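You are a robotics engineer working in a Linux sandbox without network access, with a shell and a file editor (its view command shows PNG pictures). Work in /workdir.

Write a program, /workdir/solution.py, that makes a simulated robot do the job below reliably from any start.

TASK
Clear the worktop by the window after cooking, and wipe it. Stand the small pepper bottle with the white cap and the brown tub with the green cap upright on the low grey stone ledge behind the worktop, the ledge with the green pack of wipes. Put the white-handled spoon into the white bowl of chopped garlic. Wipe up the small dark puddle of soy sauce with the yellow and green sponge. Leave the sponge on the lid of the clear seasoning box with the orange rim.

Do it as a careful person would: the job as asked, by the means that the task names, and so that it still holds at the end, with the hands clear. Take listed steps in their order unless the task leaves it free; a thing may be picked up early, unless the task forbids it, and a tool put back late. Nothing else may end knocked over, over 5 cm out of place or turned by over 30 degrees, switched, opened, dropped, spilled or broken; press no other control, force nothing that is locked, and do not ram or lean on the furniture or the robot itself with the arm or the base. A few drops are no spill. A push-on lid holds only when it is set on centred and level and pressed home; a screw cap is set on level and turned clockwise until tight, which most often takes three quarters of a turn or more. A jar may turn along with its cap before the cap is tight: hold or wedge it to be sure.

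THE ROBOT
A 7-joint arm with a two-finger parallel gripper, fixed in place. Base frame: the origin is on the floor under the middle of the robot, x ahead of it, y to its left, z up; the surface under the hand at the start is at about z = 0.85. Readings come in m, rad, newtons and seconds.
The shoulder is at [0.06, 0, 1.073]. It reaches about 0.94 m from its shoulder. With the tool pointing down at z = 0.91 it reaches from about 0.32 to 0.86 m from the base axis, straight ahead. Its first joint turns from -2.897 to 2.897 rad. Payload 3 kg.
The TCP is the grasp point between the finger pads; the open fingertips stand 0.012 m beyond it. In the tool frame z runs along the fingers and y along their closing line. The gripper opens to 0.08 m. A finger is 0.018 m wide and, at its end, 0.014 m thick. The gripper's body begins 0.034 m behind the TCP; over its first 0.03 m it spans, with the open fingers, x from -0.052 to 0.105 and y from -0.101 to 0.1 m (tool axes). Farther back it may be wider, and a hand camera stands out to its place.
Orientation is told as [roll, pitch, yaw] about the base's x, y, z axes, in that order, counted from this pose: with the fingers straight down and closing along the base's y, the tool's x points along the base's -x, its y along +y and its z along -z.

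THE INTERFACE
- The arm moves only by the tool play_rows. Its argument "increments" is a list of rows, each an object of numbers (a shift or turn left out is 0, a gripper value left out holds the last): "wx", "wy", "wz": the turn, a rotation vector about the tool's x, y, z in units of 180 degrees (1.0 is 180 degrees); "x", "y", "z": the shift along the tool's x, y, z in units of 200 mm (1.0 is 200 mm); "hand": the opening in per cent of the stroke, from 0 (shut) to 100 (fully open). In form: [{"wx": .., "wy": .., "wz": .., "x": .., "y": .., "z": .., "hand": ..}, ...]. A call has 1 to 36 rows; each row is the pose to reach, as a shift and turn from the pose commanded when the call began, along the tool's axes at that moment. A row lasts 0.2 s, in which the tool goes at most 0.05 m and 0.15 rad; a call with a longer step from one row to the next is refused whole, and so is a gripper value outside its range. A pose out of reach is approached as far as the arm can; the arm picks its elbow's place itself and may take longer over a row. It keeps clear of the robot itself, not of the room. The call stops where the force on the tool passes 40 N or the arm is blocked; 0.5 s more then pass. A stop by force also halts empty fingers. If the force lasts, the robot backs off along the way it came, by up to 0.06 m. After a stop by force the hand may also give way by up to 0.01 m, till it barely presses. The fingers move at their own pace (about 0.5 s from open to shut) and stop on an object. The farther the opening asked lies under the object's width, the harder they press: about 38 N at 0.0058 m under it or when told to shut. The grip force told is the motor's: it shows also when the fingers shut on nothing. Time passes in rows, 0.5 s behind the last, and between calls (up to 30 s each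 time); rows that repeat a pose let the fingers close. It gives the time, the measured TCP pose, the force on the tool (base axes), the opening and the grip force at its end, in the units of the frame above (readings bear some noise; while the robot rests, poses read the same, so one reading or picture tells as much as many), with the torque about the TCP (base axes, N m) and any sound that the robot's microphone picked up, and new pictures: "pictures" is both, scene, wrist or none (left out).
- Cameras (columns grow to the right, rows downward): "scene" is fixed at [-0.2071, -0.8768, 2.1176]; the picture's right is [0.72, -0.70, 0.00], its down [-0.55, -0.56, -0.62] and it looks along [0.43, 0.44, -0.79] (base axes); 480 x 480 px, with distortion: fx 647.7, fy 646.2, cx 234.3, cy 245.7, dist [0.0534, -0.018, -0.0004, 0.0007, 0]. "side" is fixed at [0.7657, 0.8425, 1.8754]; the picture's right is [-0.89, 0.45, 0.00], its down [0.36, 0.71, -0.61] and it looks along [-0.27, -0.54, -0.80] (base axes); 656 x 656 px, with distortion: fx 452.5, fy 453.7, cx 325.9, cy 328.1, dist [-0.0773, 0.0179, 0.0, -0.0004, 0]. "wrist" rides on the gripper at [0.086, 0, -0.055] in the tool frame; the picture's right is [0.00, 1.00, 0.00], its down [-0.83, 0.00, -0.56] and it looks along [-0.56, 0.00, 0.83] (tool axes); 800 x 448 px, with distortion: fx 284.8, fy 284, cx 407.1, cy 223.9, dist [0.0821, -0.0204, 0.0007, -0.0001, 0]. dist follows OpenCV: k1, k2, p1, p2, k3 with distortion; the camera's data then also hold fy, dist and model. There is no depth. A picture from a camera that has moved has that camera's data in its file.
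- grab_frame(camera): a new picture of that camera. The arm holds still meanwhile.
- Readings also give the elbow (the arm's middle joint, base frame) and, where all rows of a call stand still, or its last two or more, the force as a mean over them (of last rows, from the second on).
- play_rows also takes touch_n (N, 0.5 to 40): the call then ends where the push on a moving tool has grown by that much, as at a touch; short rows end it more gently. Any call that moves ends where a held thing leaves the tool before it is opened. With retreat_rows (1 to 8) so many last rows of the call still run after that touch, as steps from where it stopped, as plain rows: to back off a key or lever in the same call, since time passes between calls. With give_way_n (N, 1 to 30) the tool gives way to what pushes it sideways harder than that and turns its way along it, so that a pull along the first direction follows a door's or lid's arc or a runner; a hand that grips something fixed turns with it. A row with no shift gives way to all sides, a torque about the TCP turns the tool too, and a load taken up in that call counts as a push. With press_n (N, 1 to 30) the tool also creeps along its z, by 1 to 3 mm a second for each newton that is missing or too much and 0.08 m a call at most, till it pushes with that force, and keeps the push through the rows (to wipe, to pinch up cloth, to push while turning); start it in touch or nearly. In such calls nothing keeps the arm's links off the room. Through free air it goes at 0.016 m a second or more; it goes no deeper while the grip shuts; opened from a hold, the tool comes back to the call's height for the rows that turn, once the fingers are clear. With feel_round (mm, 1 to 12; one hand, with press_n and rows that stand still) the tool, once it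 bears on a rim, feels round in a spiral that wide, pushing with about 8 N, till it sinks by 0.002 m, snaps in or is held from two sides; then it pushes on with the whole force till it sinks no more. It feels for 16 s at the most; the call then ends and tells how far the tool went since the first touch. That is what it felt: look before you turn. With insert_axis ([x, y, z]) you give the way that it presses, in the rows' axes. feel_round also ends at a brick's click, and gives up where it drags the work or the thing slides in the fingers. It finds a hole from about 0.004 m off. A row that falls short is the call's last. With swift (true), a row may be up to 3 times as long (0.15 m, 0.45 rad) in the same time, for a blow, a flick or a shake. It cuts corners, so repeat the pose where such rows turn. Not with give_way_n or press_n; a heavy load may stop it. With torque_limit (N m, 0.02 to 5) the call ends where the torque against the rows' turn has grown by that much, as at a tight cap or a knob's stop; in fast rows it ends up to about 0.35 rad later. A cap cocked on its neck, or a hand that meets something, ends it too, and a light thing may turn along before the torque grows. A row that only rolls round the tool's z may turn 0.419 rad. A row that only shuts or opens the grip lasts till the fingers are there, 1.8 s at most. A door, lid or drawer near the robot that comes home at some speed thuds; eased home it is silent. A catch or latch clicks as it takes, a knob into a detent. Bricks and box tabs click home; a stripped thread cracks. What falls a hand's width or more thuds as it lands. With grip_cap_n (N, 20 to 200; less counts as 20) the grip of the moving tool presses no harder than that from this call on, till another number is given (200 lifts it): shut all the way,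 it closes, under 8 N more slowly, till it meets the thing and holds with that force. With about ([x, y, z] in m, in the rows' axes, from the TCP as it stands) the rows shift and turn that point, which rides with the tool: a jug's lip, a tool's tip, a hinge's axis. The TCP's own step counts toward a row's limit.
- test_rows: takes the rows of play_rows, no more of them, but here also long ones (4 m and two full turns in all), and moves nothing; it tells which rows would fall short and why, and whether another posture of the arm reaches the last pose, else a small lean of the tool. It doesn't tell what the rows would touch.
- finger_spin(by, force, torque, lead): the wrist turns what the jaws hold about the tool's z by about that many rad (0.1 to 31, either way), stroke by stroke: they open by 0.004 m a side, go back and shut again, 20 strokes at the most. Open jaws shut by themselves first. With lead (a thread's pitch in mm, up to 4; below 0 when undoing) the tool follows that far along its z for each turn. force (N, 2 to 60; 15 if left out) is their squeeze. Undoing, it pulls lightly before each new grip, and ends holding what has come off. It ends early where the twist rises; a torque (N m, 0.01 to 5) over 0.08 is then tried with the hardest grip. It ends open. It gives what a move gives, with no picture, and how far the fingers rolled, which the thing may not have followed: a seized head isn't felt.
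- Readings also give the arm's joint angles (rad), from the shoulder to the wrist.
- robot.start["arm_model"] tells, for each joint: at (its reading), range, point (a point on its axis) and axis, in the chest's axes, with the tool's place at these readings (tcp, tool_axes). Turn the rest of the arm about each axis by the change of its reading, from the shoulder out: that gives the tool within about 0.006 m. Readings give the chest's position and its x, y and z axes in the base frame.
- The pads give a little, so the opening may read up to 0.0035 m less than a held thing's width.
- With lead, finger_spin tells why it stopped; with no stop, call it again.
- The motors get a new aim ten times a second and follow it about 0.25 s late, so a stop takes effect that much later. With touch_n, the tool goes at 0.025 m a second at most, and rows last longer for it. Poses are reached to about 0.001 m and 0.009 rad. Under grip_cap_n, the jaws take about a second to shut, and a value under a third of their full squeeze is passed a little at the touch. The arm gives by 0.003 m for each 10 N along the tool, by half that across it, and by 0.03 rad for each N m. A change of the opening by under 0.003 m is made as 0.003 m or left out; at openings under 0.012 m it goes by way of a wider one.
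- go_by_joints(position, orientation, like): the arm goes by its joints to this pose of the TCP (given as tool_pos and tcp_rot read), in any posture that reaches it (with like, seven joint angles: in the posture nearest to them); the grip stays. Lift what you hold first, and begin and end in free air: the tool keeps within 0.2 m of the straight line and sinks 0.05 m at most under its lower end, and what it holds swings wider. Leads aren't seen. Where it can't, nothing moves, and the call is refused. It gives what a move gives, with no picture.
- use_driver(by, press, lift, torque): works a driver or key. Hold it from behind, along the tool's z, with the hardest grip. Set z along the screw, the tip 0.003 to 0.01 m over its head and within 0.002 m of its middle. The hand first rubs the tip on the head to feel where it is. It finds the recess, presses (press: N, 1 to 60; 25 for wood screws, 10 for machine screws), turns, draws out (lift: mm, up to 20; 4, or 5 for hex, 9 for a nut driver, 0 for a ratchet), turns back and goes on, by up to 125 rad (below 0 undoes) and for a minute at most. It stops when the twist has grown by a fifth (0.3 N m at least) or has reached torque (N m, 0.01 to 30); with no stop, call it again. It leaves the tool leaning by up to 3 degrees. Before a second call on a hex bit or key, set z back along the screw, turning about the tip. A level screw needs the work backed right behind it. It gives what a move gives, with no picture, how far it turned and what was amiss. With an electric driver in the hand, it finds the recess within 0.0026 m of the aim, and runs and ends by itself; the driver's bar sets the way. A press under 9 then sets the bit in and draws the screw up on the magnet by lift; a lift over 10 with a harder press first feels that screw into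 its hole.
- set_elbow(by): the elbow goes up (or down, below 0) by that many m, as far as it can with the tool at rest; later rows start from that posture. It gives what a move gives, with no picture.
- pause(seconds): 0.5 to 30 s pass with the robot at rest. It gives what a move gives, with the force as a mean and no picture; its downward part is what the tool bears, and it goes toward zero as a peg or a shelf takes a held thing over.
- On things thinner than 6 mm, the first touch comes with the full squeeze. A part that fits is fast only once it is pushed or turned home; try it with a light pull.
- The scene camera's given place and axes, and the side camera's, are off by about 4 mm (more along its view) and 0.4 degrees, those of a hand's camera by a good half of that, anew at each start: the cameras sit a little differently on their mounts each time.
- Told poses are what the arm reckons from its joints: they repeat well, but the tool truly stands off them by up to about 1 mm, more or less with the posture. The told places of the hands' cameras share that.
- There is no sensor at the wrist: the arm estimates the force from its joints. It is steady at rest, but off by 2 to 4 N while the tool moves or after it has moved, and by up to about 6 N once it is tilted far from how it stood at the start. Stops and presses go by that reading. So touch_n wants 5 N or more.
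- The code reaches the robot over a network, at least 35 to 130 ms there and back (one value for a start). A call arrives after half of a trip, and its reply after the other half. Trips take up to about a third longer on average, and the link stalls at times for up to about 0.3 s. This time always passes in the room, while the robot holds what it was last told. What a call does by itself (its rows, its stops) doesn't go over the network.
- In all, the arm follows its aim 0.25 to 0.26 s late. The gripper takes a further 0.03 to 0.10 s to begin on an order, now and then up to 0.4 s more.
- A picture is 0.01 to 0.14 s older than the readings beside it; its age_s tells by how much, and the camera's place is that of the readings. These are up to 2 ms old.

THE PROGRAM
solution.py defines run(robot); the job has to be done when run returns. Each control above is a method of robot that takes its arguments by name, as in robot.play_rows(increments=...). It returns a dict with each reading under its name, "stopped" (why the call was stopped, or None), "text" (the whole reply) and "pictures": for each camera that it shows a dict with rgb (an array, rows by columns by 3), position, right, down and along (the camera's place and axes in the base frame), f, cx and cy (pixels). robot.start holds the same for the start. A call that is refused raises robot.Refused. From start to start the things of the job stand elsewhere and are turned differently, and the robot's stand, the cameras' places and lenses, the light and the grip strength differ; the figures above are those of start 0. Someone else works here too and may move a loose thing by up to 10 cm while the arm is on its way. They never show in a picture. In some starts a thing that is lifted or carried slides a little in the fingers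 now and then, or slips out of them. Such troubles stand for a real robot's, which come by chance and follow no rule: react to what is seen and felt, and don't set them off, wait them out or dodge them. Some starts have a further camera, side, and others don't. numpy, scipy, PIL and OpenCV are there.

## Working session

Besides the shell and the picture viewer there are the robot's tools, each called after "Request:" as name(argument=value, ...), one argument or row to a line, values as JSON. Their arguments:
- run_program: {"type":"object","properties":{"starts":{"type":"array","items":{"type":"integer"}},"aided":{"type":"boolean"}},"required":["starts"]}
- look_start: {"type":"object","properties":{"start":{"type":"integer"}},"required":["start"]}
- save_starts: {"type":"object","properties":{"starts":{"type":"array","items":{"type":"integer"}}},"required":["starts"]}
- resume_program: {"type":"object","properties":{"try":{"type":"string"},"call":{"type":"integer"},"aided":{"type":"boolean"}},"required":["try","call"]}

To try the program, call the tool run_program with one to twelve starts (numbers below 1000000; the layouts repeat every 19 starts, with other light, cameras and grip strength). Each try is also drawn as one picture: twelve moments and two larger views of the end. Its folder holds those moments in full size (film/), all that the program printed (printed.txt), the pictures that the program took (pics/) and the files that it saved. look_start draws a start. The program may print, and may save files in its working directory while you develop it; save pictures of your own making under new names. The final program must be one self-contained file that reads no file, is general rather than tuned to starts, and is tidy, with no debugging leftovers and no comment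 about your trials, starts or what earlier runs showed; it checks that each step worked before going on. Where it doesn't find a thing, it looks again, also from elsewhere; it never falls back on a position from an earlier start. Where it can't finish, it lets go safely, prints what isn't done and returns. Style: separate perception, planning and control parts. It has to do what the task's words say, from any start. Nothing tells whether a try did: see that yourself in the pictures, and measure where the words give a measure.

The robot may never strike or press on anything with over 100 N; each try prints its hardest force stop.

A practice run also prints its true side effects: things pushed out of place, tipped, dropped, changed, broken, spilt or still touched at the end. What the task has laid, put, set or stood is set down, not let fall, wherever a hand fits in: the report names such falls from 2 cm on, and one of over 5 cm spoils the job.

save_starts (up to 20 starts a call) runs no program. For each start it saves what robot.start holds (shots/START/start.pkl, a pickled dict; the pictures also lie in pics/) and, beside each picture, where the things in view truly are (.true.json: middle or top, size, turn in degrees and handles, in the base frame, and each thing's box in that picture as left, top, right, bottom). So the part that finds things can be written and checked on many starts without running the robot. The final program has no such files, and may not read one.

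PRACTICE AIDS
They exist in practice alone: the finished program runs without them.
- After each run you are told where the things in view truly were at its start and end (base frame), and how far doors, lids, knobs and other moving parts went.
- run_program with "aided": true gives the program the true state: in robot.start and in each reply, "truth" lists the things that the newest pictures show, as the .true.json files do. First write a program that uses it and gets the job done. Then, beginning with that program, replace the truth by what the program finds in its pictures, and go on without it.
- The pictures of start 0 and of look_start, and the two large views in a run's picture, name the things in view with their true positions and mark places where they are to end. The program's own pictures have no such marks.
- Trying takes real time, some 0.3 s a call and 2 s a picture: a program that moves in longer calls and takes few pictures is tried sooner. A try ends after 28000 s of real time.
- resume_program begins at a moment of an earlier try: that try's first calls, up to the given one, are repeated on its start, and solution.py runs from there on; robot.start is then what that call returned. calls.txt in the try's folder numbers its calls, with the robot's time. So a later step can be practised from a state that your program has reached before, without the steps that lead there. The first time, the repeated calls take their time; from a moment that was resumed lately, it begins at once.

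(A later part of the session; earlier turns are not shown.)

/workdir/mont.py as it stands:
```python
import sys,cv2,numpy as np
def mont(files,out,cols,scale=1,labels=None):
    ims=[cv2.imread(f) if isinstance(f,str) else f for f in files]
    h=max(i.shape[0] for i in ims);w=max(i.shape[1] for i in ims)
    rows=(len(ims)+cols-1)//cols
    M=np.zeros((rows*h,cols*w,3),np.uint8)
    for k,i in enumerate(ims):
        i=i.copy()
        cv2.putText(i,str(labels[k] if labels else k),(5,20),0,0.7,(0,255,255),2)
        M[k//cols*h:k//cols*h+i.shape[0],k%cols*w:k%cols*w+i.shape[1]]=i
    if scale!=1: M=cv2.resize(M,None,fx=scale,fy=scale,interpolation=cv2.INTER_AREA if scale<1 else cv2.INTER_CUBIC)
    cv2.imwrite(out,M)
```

View /workdir/v/a.png

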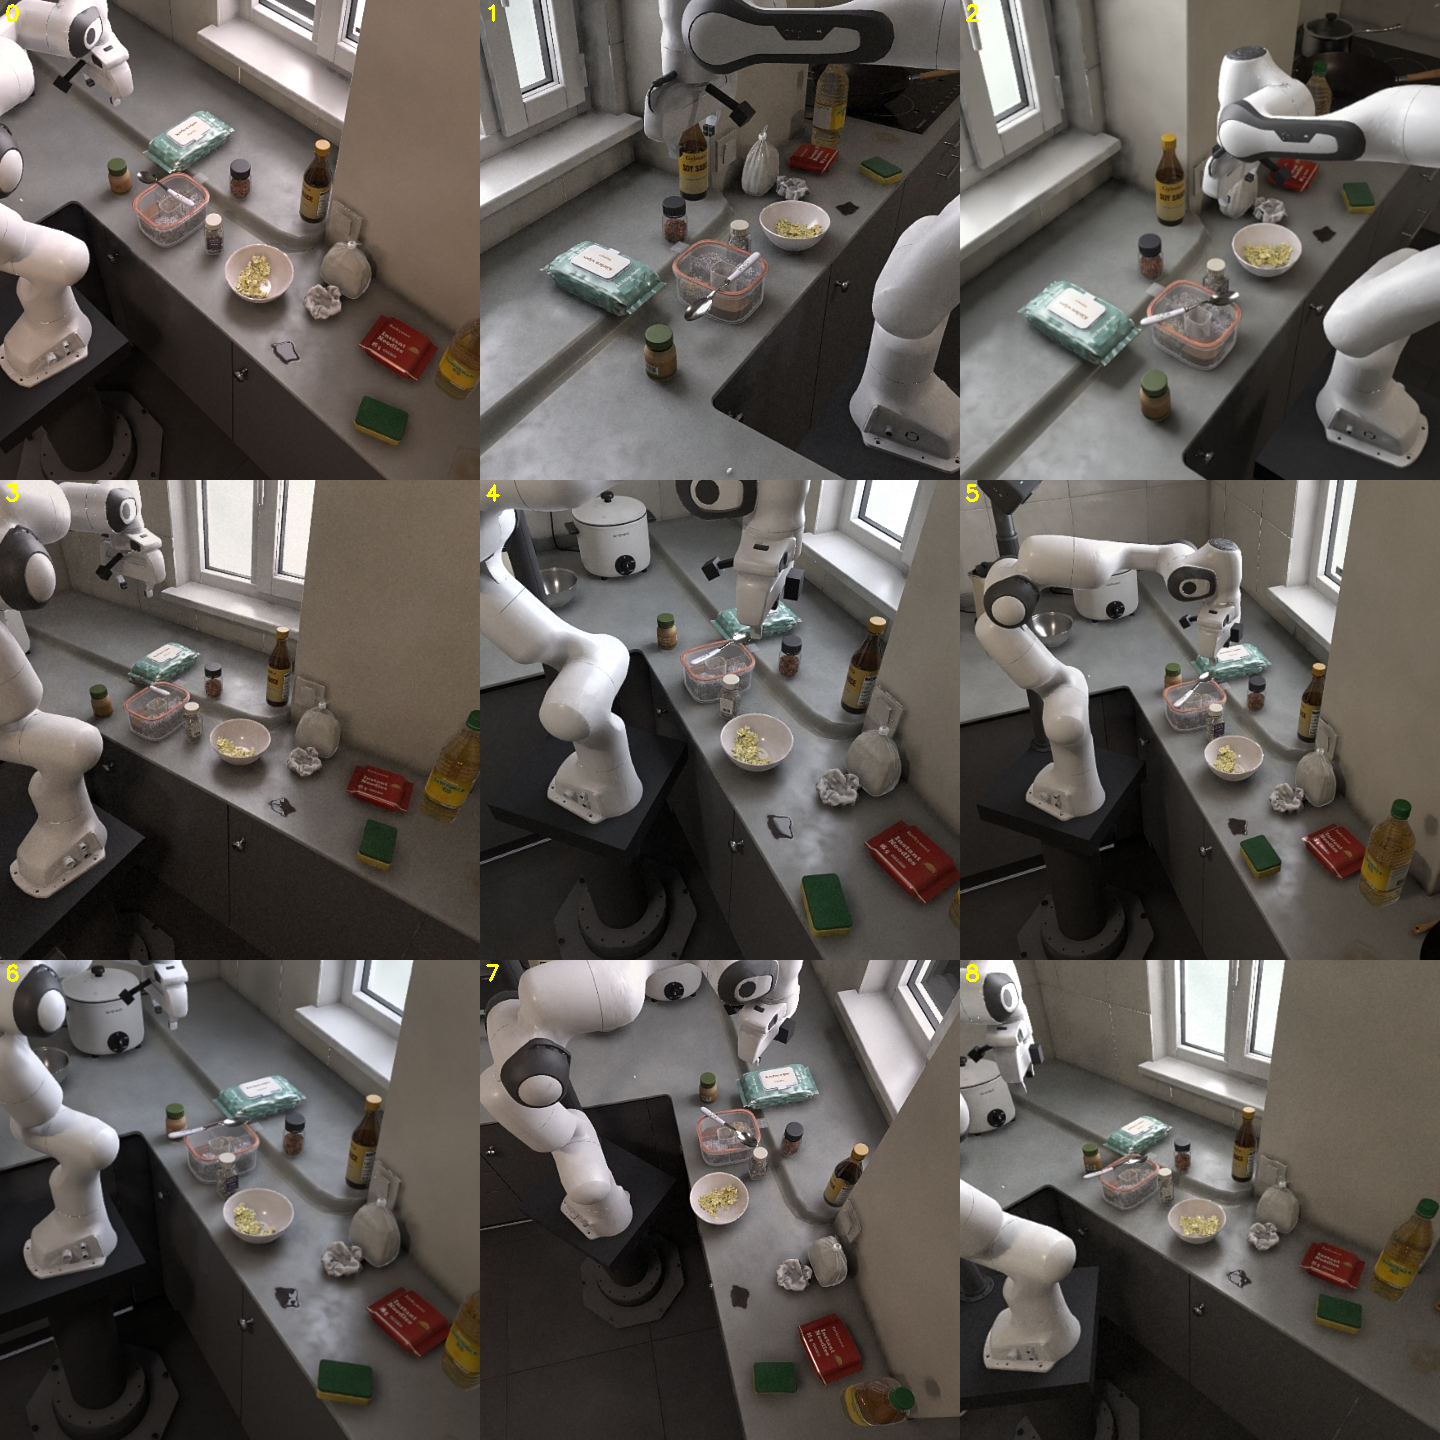

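View /workdir/v/b.png

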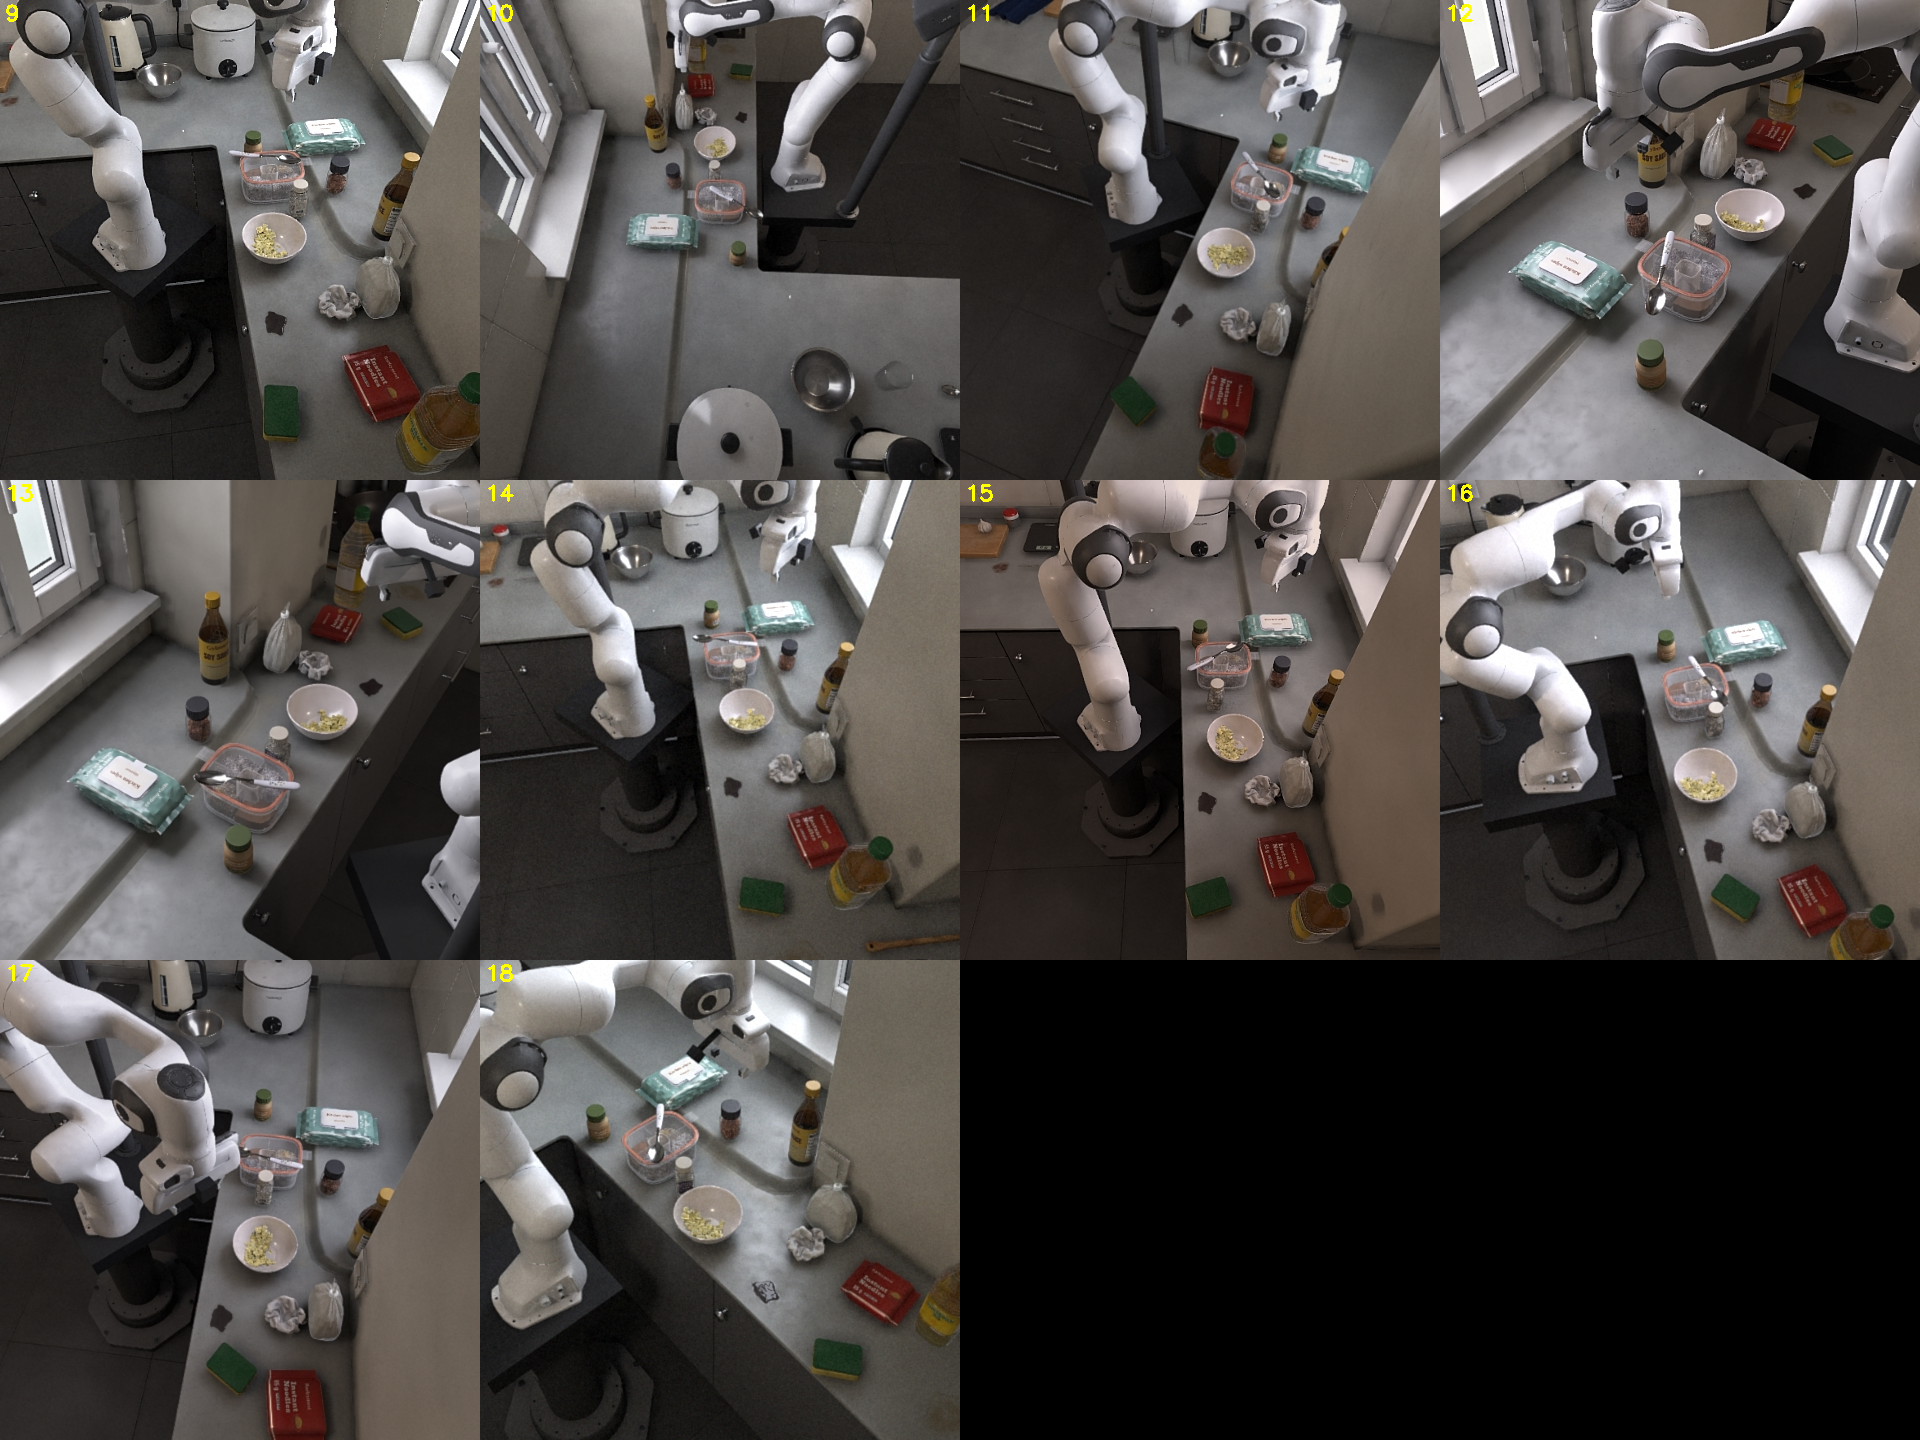

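```bash
cd /workdir; python3 -c "
from mont import *
mont([f'shots/{s}/pics/000_wrist.png' for s in range(8)],'v/a.png',2)
mont([f'shots/{s}/pics/000_side.png' for s in range(12)],'v/b.png',4,0.7)
"
```

```text
(no output)
```

View /workdir/v/a.png

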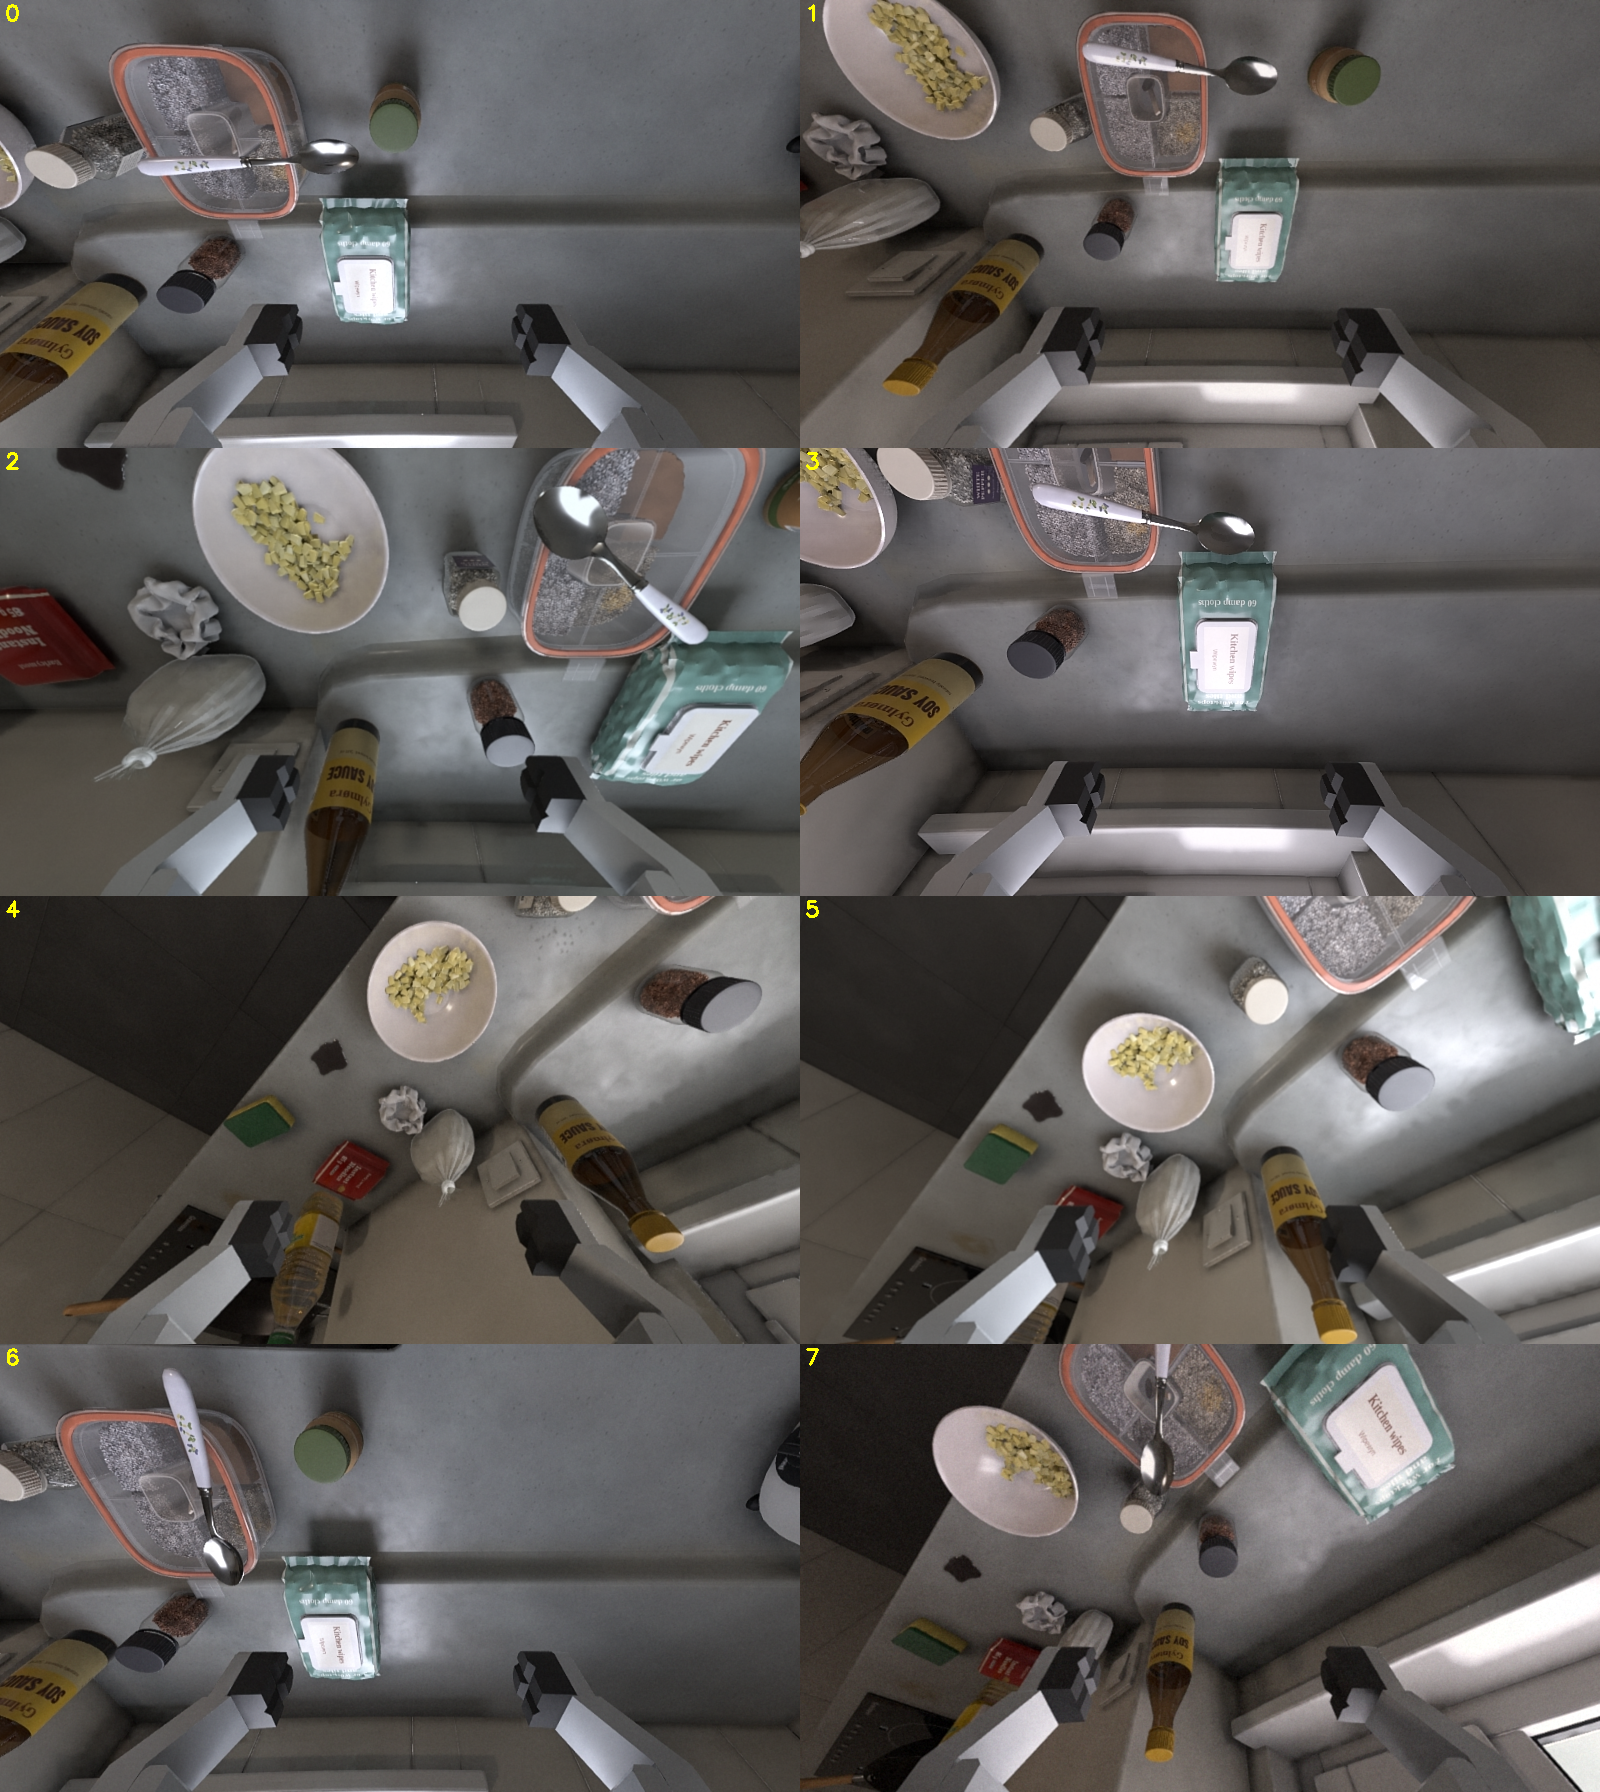

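View /workdir/v/b.png

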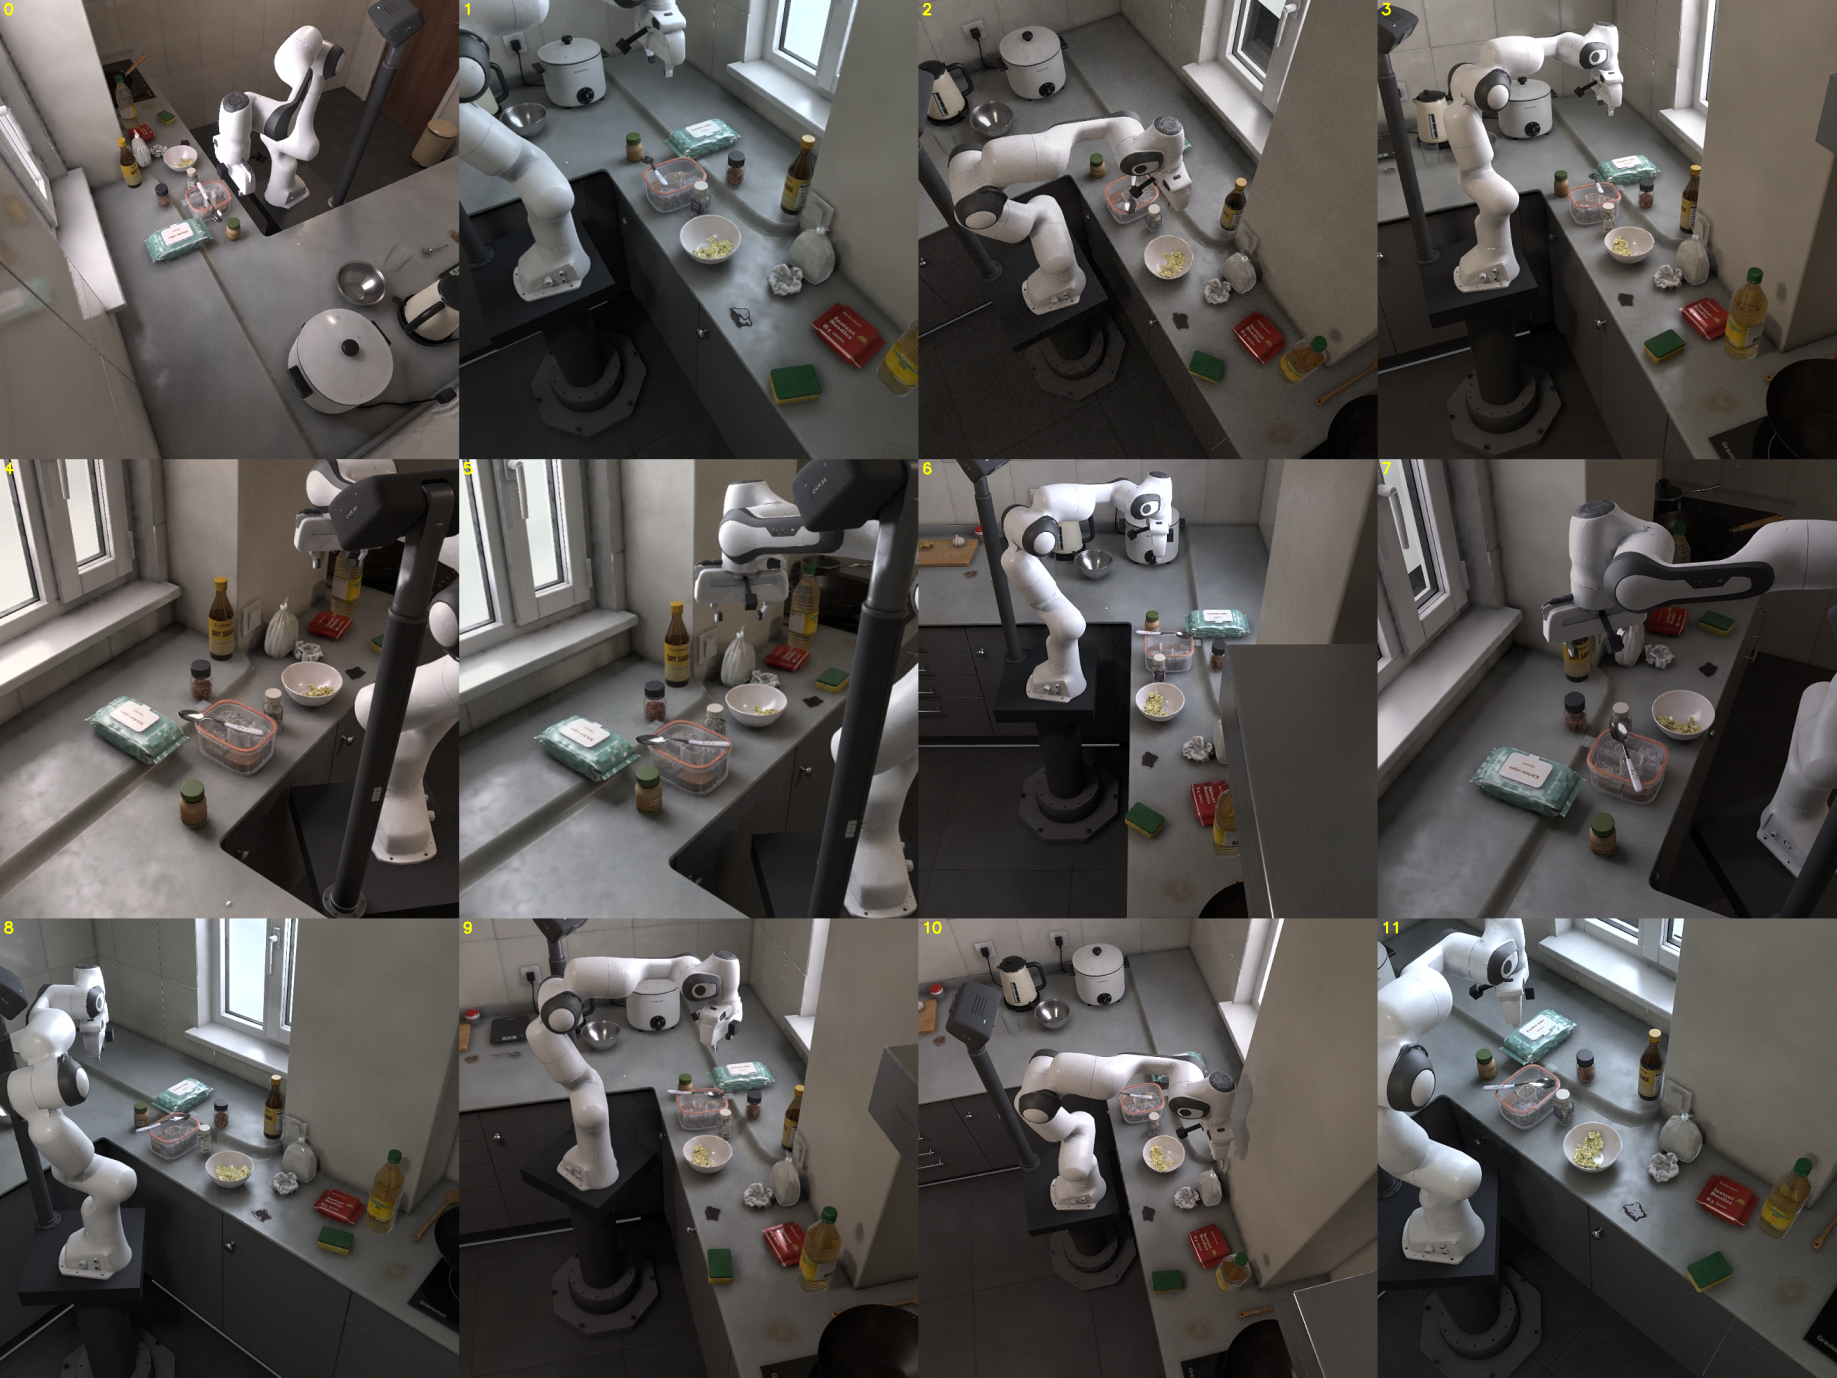

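Request:
save_starts(
  starts=[19,20,21,22,23,24,25,26,27,28,29,30,31,32,33,34,35,36,37,38],
)

```text
shots/19: start.pkl, pics/000_scene.true.json, pics/000_wrist.true.json, pics/000_side.true.json
shots/20: start.pkl, pics/000_scene.true.json, pics/000_wrist.true.json, pics/000_side.true.json
shots/21: start.pkl, pics/000_scene.true.json, pics/000_wrist.true.json, pics/000_side.true.json
shots/22: start.pkl, pics/000_scene.true.json, pics/000_wrist.true.json, pics/000_side.true.json
shots/23: start.pkl, pics/000_scene.true.json, pics/000_wrist.true.json, pics/000_side.true.json
shots/24: start.pkl, pics/000_scene.true.json, pics/000_wrist.true.json, pics/000_side.true.json
shots/25: start.pkl, pics/000_scene.true.json, pics/000_wrist.true.json, pics/000_side.true.json
shots/26: start.pkl, pics/000_scene.true.json, pics/000_wrist.true.json, pics/000_side.true.json
shots/27: start.pkl, pics/000_scene.true.json, pics/000_wrist.true.json, pics/000_side.true.json
shots/28: start.pkl, pics/000_scene.true.json, pics/000_wrist.true.json, pics/000_side.true.json
shots/29: start.pkl, pics/000_scene.true.json, pics/000_wrist.true.json, pics/000_side.true.json
shots/30: start.pkl, pics/000_scene.true.json, pics/000_wrist.true.json, pics/000_side.true.json
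shots/31: start.pkl, pics/000_scene.true.json, pics/000_wrist.true.json, pics/000_side.true.json
shots/32: start.pkl, pics/000_scene.true.json, pics/000_wrist.true.json, pics/000_side.true.json
shots/33: start.pkl, pics/000_scene.true.json, pics/000_wrist.true.json, pics/000_side.true.json
shots/34: start.pkl, pics/000_scene.true.json, pics/000_wrist.true.json, pics/000_side.true.json
shots/35: start.pkl, pics/000_scene.true.json, pics/000_wrist.true.json, pics/000_side.true.json
shots/36: start.pkl, pics/000_scene.true.json, pics/000_wrist.true.json, pics/000_side.true.json
shots/37: start.pkl, pics/000_scene.true.json, pics/000_wrist.true.json, pics/000_side.true.json
shots/38: start.pkl, pics/000_scene.true.json, pics/000_wrist.true.json, pics/000_side.true.json
```

```bash
cd /workdir; cat > dev.py <<'E'
import json,pickle,glob,numpy as np,cv2,os
def truth(s):
    T={}
    for f in glob.glob(f'/workdir/shots/{s}/pics/*.true.json'):
        for t in json.load(open(f))['things']: T[t['name']]=t
    return T
def start(s): return pickle.load(open(f'/workdir/shots/{s}/start.pkl','rb'))
def kframe(T):
    b=T['seasoning box top']; a=np.radians(b['yaw']+90)
    R=np.array([[np.cos(a),-np.sin(a)],[np.sin(a),np.cos(a)]])
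    return np.array(b['top'][:2]),R,np.degrees(a)
def loadpic(png):
    p=json.load(open(png[:-4]+'.json'))
    for k in('position','right','down','along','dist'): p[k]=np.array(p[k],float)
    p['rgb']=cv2.imread(png)[:,:,::-1].copy()
    return p
E
python3 - <<'E'
from dev import *
seen={}
for s in range(39):
    T=truth(s);o,R,a=kframe(T);st=start(s)
    k=lambda p:np.round(R.T@(np.array(p[:2])-o),3)
    print(s,a,'base',k([0,0]),'hand',k(st['tool_pos']),*[(n[:9],*k(T[n]['centre']).tolist(),) for n in ['white pepper bottle','chicken powder tub','white-handled spoon','white bowl','sponge'] if n in T],(T['white-handled spoon']['yaw']-a),len(st['pictures']), st['pictures']['scene']['rgb'].shape, st['pictures']['wrist']['rgb'].shape,st['pictures']['wrist']['f'])
    for n,t in T.items():
        if n not in seen:
            seen[n]=(k(t.get('centre',t.get('top'))),{a:b for a,b in t.items() if a not in('name','box')})
for n,v in seen.items(): print(n,v)
E
```

```text
0 0.0 base [-0.436 -0.006] hand [-0.017  0.194] ('white pep', 0.014, -0.137) ('chicken p', -0.025, 0.182) ('white-han', 0.012, 0.038) ('white bow', 0.006, -0.297) ('sponge', -0.059, -0.703) 91.0 3 (480, 480, 3) (448, 800, 3) 284.8
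1 0.0 base [-0.436 -0.006] hand [0.005 0.075] ('white pep', 0.024, -0.109) ('chicken p', -0.027, 0.23) ('white-han', -0.042, 0.05) ('white bow', -0.033, -0.251) ('sponge', -0.078, -0.655) 82.0 3 (480, 480, 3) (448, 800, 3) 284.8
2 0.0 base [-0.386 -0.106] hand [ 0.019 -0.177] ('white pep', 0.024, -0.116) ('chicken p', -0.042, 0.185) ('white-han', 0.006, 0.003) ('white bow', -0.012, -0.273) ('sponge', -0.087, -0.622) -123.0 3 (480, 480, 3) (448, 800, 3) 284.8
3 0.0 base [-0.436 -0.056] hand [0.088 0.122] ('white pep', 0.003, -0.125) ('chicken p', -0.07, 0.165) ('white-han', 0.035, 0.069) ('white bow', 0.013, -0.277) ('sponge', -0.059, -0.679) 78.0 3 (480, 480, 3) (448, 800, 3) 284.8
4 45.0 base [-0.386 -0.106] hand [-0.054 -0.302] ('white pep', -0.021, -0.118) ('chicken p', -0.059, 0.22) ('white-han', 0.026, 0.028) ('white bow', -0.035, -0.277) ('sponge', -0.091, -0.635) 17.0 3 (480, 480, 3) (448, 800, 3) 284.8
5 45.0 base [-0.436 -0.057] hand [-0.002 -0.172] ('white pep', 0.016, -0.117) ('chicken p', -0.011, 0.148) ('white-han', 0.006, 0.018) ('white bow', -0.001, -0.274) ('sponge', -0.074, -0.577) 34.0 3 (480, 480, 3) (448, 800, 3) 284.8
6 0.0 base [-0.436 -0.006] hand [-0.034  0.24 ] ('white pep', -0.037, -0.106) ('chicken p', -0.056, 0.164) ('white-han', -0.013, 0.047) ('white bow', -0.038, -0.263) ('sponge', -0.09, -0.685) -8.0 3 (480, 480, 3) (448, 800, 3) 284.8
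7 45.0 base [-0.436 -0.057] hand [ 0.08  -0.004] ('white pep', 0.064, -0.112) ('chicken p', -0.018, 0.194) ('white-han', 0.002, 0.006) ('white bow', -0.071, -0.201) ('sponge', -0.042, -0.663) -53.0 3 (480, 480, 3) (448, 800, 3) 284.8
8 45.0 base [-0.486 -0.107] hand [-0.158  0.156] ('white pep', 0.04, -0.112) ('chicken p', 0.003, 0.178) ('white-han', -0.015, 0.035) ('white bow', -0.018, -0.279) ('sponge', -0.029, -0.698) -21.0 3 (480, 480, 3) (448, 800, 3) 284.8
9 45.0 base [-0.436 -0.057] hand [ 0.04  -0.075] ('white pep', 0.052, -0.119) ('chicken p', -0.03, 0.141) ('white-han', -0.015, 0.035) ('white bow', -0.04, -0.25) ('sponge', -0.105, -0.664) -21.0 3 (480, 480, 3) (448, 800, 3) 284.8
10 0.0 base [-0.336 -0.256] hand [ 0.135 -0.385] ('white pep', 0.024, -0.116) ('chicken p', -0.066, 0.205) ('white-han', -0.055, 0.026) ('white bow', 0.029, -0.26) ('sponge', -0.069, -0.712) 152.0 3 (480, 480, 3) (448, 800, 3) 284.8
11 45.0 base [-0.436 -0.057] hand [0.038 0.044] ('white pep', 0.033, -0.11) ('chicken p', 0.005, 0.187) ('white-han', -0.013, 0.017) ('white bow', -0.021, -0.267) ('sponge', -0.095, -0.704) -44.0 3 (480, 480, 3) (448, 800, 3) 284.8
12 0.0 base [-0.386 -0.206] hand [0.087 0.052] ('white pep', 0.024, -0.116) ('chicken p', -0.067, 0.224) ('white-han', 0.027, 0.041) ('white bow', -0.024, -0.246) ('sponge', -0.071, -0.637) 112.0 3 (480, 480, 3) (448, 800, 3) 284.8
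13 45.0 base [-0.486 -0.107] hand [-0.126 -0.401] ('white pep', -0.008, -0.115) ('chicken p', -0.066, 0.134) ('white-han', -0.013, 0.017) ('white bow', -0.033, -0.268) ('sponge', -0.043, -0.715) 26.0 3 (480, 480, 3) (448, 800, 3) 284.8
14 45.0 base [-0.386 -0.057] hand [ 0.118 -0.068] ('white pep', 0.006, -0.105) ('chicken p', -0.034, 0.216) ('white-han', -0.017, 0.023) ('white bow', 0.003, -0.249) ('sponge', -0.06, -0.746) -197.0 3 (480, 480, 3) (448, 800, 3) 284.8
15 45.0 base [-0.386 -0.106] hand [0.149 0.019] ('white pep', -0.03, -0.13) ('chicken p', -0.066, 0.145) ('white-han', -0.024, -0.001) ('white bow', 0.012, -0.291) ('sponge', -0.084, -0.698) 30.0 3 (480, 480, 3) (448, 800, 3) 284.8
16 0.0 base [-0.436 -0.056] hand [-0.069  0.098] ('white pep', 0.024, -0.116) ('chicken p', -0.038, 0.197) ('white-han', 0.032, -0.002) ('white bow', -0.049, -0.283) ('sponge', -0.062, -0.584) -77.0 3 (480, 480, 3) (448, 800, 3) 284.8
17 45.0 base [-0.486 -0.107] hand [-0.138 -0.325] ('white pep', -0.006, -0.106) ('chicken p', -0.04, 0.226) ('white-han', -0.013, -0.028) ('white bow', 0.011, -0.281) ('sponge', -0.034, -0.571) -189.0 3 (480, 480, 3) (448, 800, 3) 284.8
18 0.0 base [-0.436 -0.056] hand [ 0.118 -0.114] ('white pep', -0.027, -0.124) ('chicken p', -0.073, 0.172) ('white-han', 0.0, 0.008) ('white bow', -0.059, -0.248) ('sponge', -0.085, -0.671) -131.0 3 (480, 480, 3) (448, 800, 3) 284.8
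19 0.0 base [-0.436 -0.006] hand [ 0.041 -0.205] ('white pep', 0.014, -0.137) ('chicken p', -0.025, 0.182) ('white-han', 0.012, 0.038) ('white bow', 0.006, -0.297) ('sponge', -0.059, -0.703) 91.0 3 (480, 480, 3) (448, 800, 3) 284.8
20 0.0 base [-0.436 -0.006] hand [-0.126 -0.232] ('white pep', 0.024, -0.109) ('chicken p', -0.027, 0.23) ('white-han', -0.042, 0.05) ('white bow', -0.033, -0.251) ('sponge', -0.078, -0.655) 82.0 3 (480, 480, 3) (448, 800, 3) 284.8
21 0.0 base [-0.386 -0.106] hand [-0.032 -0.314] ('white pep', 0.024, -0.116) ('chicken p', -0.042, 0.185) ('white-han', 0.006, 0.003) ('white bow', -0.012, -0.273) ('sponge', -0.087, -0.622) -124.0 3 (480, 480, 3) (448, 800, 3) 284.8
22 0.0 base [-0.436 -0.056] hand [ 0.046 -0.078] ('white pep', 0.003, -0.125) ('chicken p', -0.07, 0.165) ('white-han', 0.035, 0.068) ('white bow', 0.013, -0.277) ('sponge', -0.059, -0.679) 78.0 3 (480, 480, 3) (448, 800, 3) 284.8
23 45.0 base [-0.386 -0.106] hand [ 0.021 -0.455] ('white pep', -0.021, -0.118) ('chicken p', -0.059, 0.22) ('white-han', 0.026, 0.028) ('white bow', -0.035, -0.277) ('sponge', -0.091, -0.635) 17.0 3 (480, 480, 3) (448, 800, 3) 284.8
24 45.0 base [-0.436 -0.057] hand [ 0.037 -0.033] ('white pep', 0.016, -0.117) ('chicken p', -0.011, 0.148) ('white-han', 0.006, 0.018) ('white bow', -0.001, -0.274) ('sponge', -0.074, -0.577) 34.0 3 (480, 480, 3) (448, 800, 3) 284.8
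25 0.0 base [-0.436 -0.006] hand [0.019 0.083] ('white pep', -0.037, -0.106) ('chicken p', -0.056, 0.164) ('white-han', -0.013, 0.047) ('white bow', -0.038, -0.263) ('sponge', -0.09, -0.685) -8.0 3 (480, 480, 3) (448, 800, 3) 284.8
26 45.0 base [-0.436 -0.057] hand [ 0.035 -0.173] ('white pep', 0.064, -0.112) ('chicken p', -0.018, 0.194) ('white-han', 0.002, 0.006) ('white bow', -0.071, -0.201) ('sponge', -0.042, -0.663) -53.0 3 (480, 480, 3) (448, 800, 3) 284.8
27 45.0 base [-0.486 -0.107] hand [ 0.015 -0.199] ('white pep', 0.04, -0.112) ('chicken p', 0.003, 0.178) ('white-han', -0.015, 0.035) ('white bow', -0.018, -0.279) ('sponge', -0.029, -0.698) -21.0 3 (480, 480, 3) (448, 800, 3) 284.8
28 45.0 base [-0.436 -0.057] hand [0.017 0.097] ('white pep', 0.052, -0.119) ('chicken p', -0.03, 0.141) ('white-han', -0.015, 0.035) ('white bow', -0.04, -0.25) ('sponge', -0.105, -0.664) -21.0 3 (480, 480, 3) (448, 800, 3) 284.8
29 0.0 base [-0.336 -0.256] hand [ 0.014 -0.065] ('white pep', 0.024, -0.116) ('chicken p', -0.066, 0.205) ('white-han', -0.055, 0.026) ('white bow', 0.029, -0.26) ('sponge', -0.069, -0.712) 152.0 3 (480, 480, 3) (448, 800, 3) 284.8
30 45.0 base [-0.436 -0.057] hand [-0.03   0.189] ('white pep', 0.033, -0.11) ('chicken p', 0.004, 0.188) ('white-han', -0.013, 0.017) ('white bow', -0.021, -0.267) ('sponge', -0.095, -0.704) -44.0 3 (480, 480, 3) (448, 800, 3) 284.8
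31 0.0 base [-0.386 -0.206] hand [-0.055 -0.382] ('white pep', 0.024, -0.116) ('chicken p', -0.067, 0.224) ('white-han', 0.027, 0.041) ('white bow', -0.024, -0.246) ('sponge', -0.071, -0.637) 112.0 3 (480, 480, 3) (448, 800, 3) 284.8
32 45.0 base [-0.486 -0.107] hand [-0.134  0.227] ('white pep', -0.008, -0.115) ('chicken p', -0.066, 0.134) ('white-han', -0.013, 0.017) ('white bow', -0.033, -0.268) ('sponge', -0.043, -0.715) 26.0 3 (480, 480, 3) (448, 800, 3) 284.8
33 45.0 base [-0.386 -0.057] hand [-0.013  0.016] ('white pep', 0.006, -0.105) ('chicken p', -0.034, 0.216) ('white-han', -0.017, 0.023) ('white bow', 0.003, -0.249) ('sponge', -0.06, -0.746) -197.0 3 (480, 480, 3) (448, 800, 3) 284.8
34 45.0 base [-0.386 -0.106] hand [-0.005 -0.504] ('white pep', -0.03, -0.13) ('chicken p', -0.066, 0.145) ('white-han', -0.024, -0.001) ('white bow', 0.012, -0.291) ('sponge', -0.084, -0.698) 30.0 3 (480, 480, 3) (448, 800, 3) 284.8
35 0.0 base [-0.436 -0.056] hand [-0.102 -0.408] ('white pep', 0.024, -0.116) ('chicken p', -0.038, 0.197) ('white-han', 0.032, -0.002) ('white bow', -0.049, -0.283) ('sponge', -0.062, -0.584) -77.0 3 (480, 480, 3) (448, 800, 3) 284.8
36 45.0 base [-0.486 -0.107] hand [-0.019  0.198] ('white pep', -0.006, -0.106) ('chicken p', -0.04, 0.226) ('white-han', -0.013, -0.028) ('white bow', 0.011, -0.281) ('sponge', -0.034, -0.571) -189.0 3 (480, 480, 3) (448, 800, 3) 284.8
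37 0.0 base [-0.436 -0.056] hand [-0.043 -0.037] ('white pep', -0.027, -0.124) ('chicken p', -0.073, 0.172) ('white-han', 0.0, 0.008) ('white bow', -0.059, -0.248) ('sponge', -0.085, -0.671) -131.0 3 (480, 480, 3) (448, 800, 3) 284.8
38 0.0 base [-0.436 -0.006] hand [0.099 0.06 ] ('white pep', 0.014, -0.137) ('chicken p', -0.025, 0.182) ('white-han', 0.012, 0.038) ('white bow', 0.006, -0.297) ('sponge', -0.059, -0.703) 91.0 3 (480, 480, 3) (448, 800, 3) 284.8
white pepper bottle (array([ 0.014, -0.137]), {'centre': [0.45, -0.131, 0.903], 'size': [0.046, 0.046, 0.106], 'yaw': -42.0, 'tilt': 0, 'foot_top_z': [0.85, 0.956]})
stone ledge (array([0.304, 0.224]), {'top': [0.74, 0.23, 0.885], 'size': [1.04, 0.3], 'yaw': -90.0})
chicken powder tub (array([-0.025,  0.182]), {'centre': [0.411, 0.188, 0.895], 'size': [0.055, 0.055, 0.09], 'yaw': 97.0, 'tilt': 0, 'foot_top_z': [0.85, 0.94]})
white-handled spoon (array([0.012, 0.038]), {'centre': [0.448, 0.044, 0.934], 'size': [0.21, 0.039, 0.015], 'yaw': 91.0, 'tilt': 11, 'foot_top_z': [0.907, 0.961]})
white bowl (array([ 0.006, -0.297]), {'centre': [0.442, -0.291, 0.884], 'size': [0.158, 0.158, 0.068], 'yaw': -80.0, 'tilt': 0, 'foot_top_z': [0.85, 0.918]})
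sponge (array([-0.059, -0.703]), {'centre': [0.377, -0.697, 0.866], 'corners': [[0.421, -0.728, 0.853], [0.389, -0.644, 0.853], [0.333, -0.666, 0.853], [0.365, -0.75, 0.867]], 'top_z': 0.882})
seasoning box top (array([0., 0.]), {'top': [0.436, 0.006, 0.932], 'size': [0.116, 0.14], 'yaw': -90.0})
lid (array([-0.025,  0.182]), {'centre': [0.411, 0.188, 0.935], 'size': [0.047, 0.047, 0.017], 'yaw': 97.0, 'tilt': 0, 'foot_top_z': [0.926, 0.943]})
wipes pack lid (array([0.186, 0.14 ]), {'centre': [0.622, 0.146, 0.951], 'handles': [[0.622, 0.106, 0.951]], 'moves': 'turns', 'axis': [-1.0, 0.0, 0.0], 'pivot': [0.622, 0.183, 0.95], 'now': -0.0, 'shut_open': [0.0, 150.0]})
wipes lid frame (array([0.186, 0.141]), {'centre': [0.622, 0.147, 0.947], 'size': [0.074, 0.108, 0.002], 'yaw': -90.0, 'tilt': 0, 'foot_top_z': [0.946, 0.948]})
seasoning box lid (array([0., 0.]), {'centre': [0.436, 0.006, 0.93], 'handles': [[0.52, -0.034, 0.93]], 'moves': 'turns', 'axis': [0.0, -1.0, 0.0], 'pivot': [0.35, 0.006, 0.928], 'now': -0.0, 'shut_open': [0.0, 105.0]})
seasoning box clasp (array([0.098, 0.   ]), {'centre': [0.534, 0.006, 0.935], 'handles': [[0.547, 0.006, 0.936]], 'moves': 'turns', 'axis': [0.0, -1.0, 0.0], 'pivot': [0.523, 0.006, 0.931], 'now': 88.0, 'shut_open': [0.0, 90.0]})
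kitchen wipes pack (array([0.184, 0.141]), {'centre': [0.62, 0.147, 0.915], 'corners': [[0.725, 0.096, 0.906], [0.729, 0.191, 0.914], [0.518, 0.193, 0.916], [0.526, 0.093, 0.907]], 'top_z': 0.946})
pepper cup (array([-0.043,  0.03 ]), {'centre': [0.393, 0.036, 0.889], 'size': [0.063, 0.07, 0.07], 'yaw': -90.0, 'tilt': 0, 'foot_top_z': [0.854, 0.923]})
stock cup (array([0.036, 0.03 ]), {'centre': [0.472, 0.036, 0.889], 'size': [0.063, 0.084, 0.07], 'yaw': -90.0, 'tilt': 0, 'foot_top_z': [0.854, 0.923]})
little plastic spoon (array([-0.005,  0.   ]), {'centre': [0.431, 0.006, 0.886], 'size': [0.075, 0.021, 0.008], 'yaw': -142.0, 'tilt': 61, 'foot_top_z': [0.851, 0.921]})
five-spice jar (array([ 0.168, -0.072]), {'centre': [0.554, 0.034, 0.933], 'size': [0.056, 0.056, 0.096], 'yaw': -90.0, 'tilt': 0, 'foot_top_z': [0.885, 0.981]})
soy sauce bottle (array([ 0.246, -0.252]), {'centre': [0.632, -0.146, 1.001], 'size': [0.068, 0.068, 0.233], 'yaw': -125.0, 'tilt': 0, 'foot_top_z': [0.885, 1.118]})
sugar cup (array([ 0.036, -0.032]), {'centre': [0.422, 0.074, 0.889], 'size': [0.057, 0.084, 0.07], 'yaw': -90.0, 'tilt': 0, 'foot_top_z': [0.854, 0.923]})
salt cup (array([-0.043, -0.032]), {'centre': [0.343, 0.074, 0.889], 'size': [0.057, 0.07, 0.07], 'yaw': -90.0, 'tilt': 0, 'foot_top_z': [0.854, 0.923]})
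light switch rocker (array([ 0.215, -0.362]), {'centre': [0.606, 0.244, 0.967], 'handles': [[0.606, 0.244, 0.947]], 'moves': 'turns', 'axis': [0.71, -0.71, 0.0], 'pivot': [0.607, 0.245, 0.967], 'now': 7.0, 'shut_open': [-7.0, 7.0]})
crumpled tissue (array([ 0.073, -0.439]), {'centre': [0.56, 0.089, 0.872], 'corners': [[0.596, 0.128, 0.864], [0.522, 0.113, 0.862], [0.532, 0.051, 0.873], [0.595, 0.063, 0.875]], 'top_z': 0.896, 'own_corners': [[0.544, 0.059, 0.854], [0.565, 0.08, 0.853], [0.591, 0.128, 0.851], [0.539, 0.113, 0.864]], 'lies_open': 0.26})
starch bag (array([ 0.159, -0.428]), {'centre': [0.613, 0.158, 0.934], 'size': [0.115, 0.068, 0.168], 'yaw': -42.0, 'tilt': 0, 'foot_top_z': [0.85, 1.018]})
seasoning box (array([0.003, 0.   ]), {'centre': [0.27, 0.421, 0.889], 'size': [0.133, 0.172, 0.078], 'yaw': -45.0, 'tilt': 0, 'foot_top_z': [0.85, 0.928]})
noodle packet (array([ 0.104, -0.626]), {'centre': [0.44, -0.37, 0.866], 'size': [0.14, 0.115, 0.033], 'yaw': -82.0, 'tilt': 0, 'foot_top_z': [0.85, 0.883]})
sunflower oil bottle (array([ 0.129, -0.756]), {'centre': [0.824, -0.095, 0.986], 'size': [0.08, 0.08, 0.273], 'yaw': -45.0, 'tilt': 0, 'foot_top_z': [0.85, 1.123]})
```

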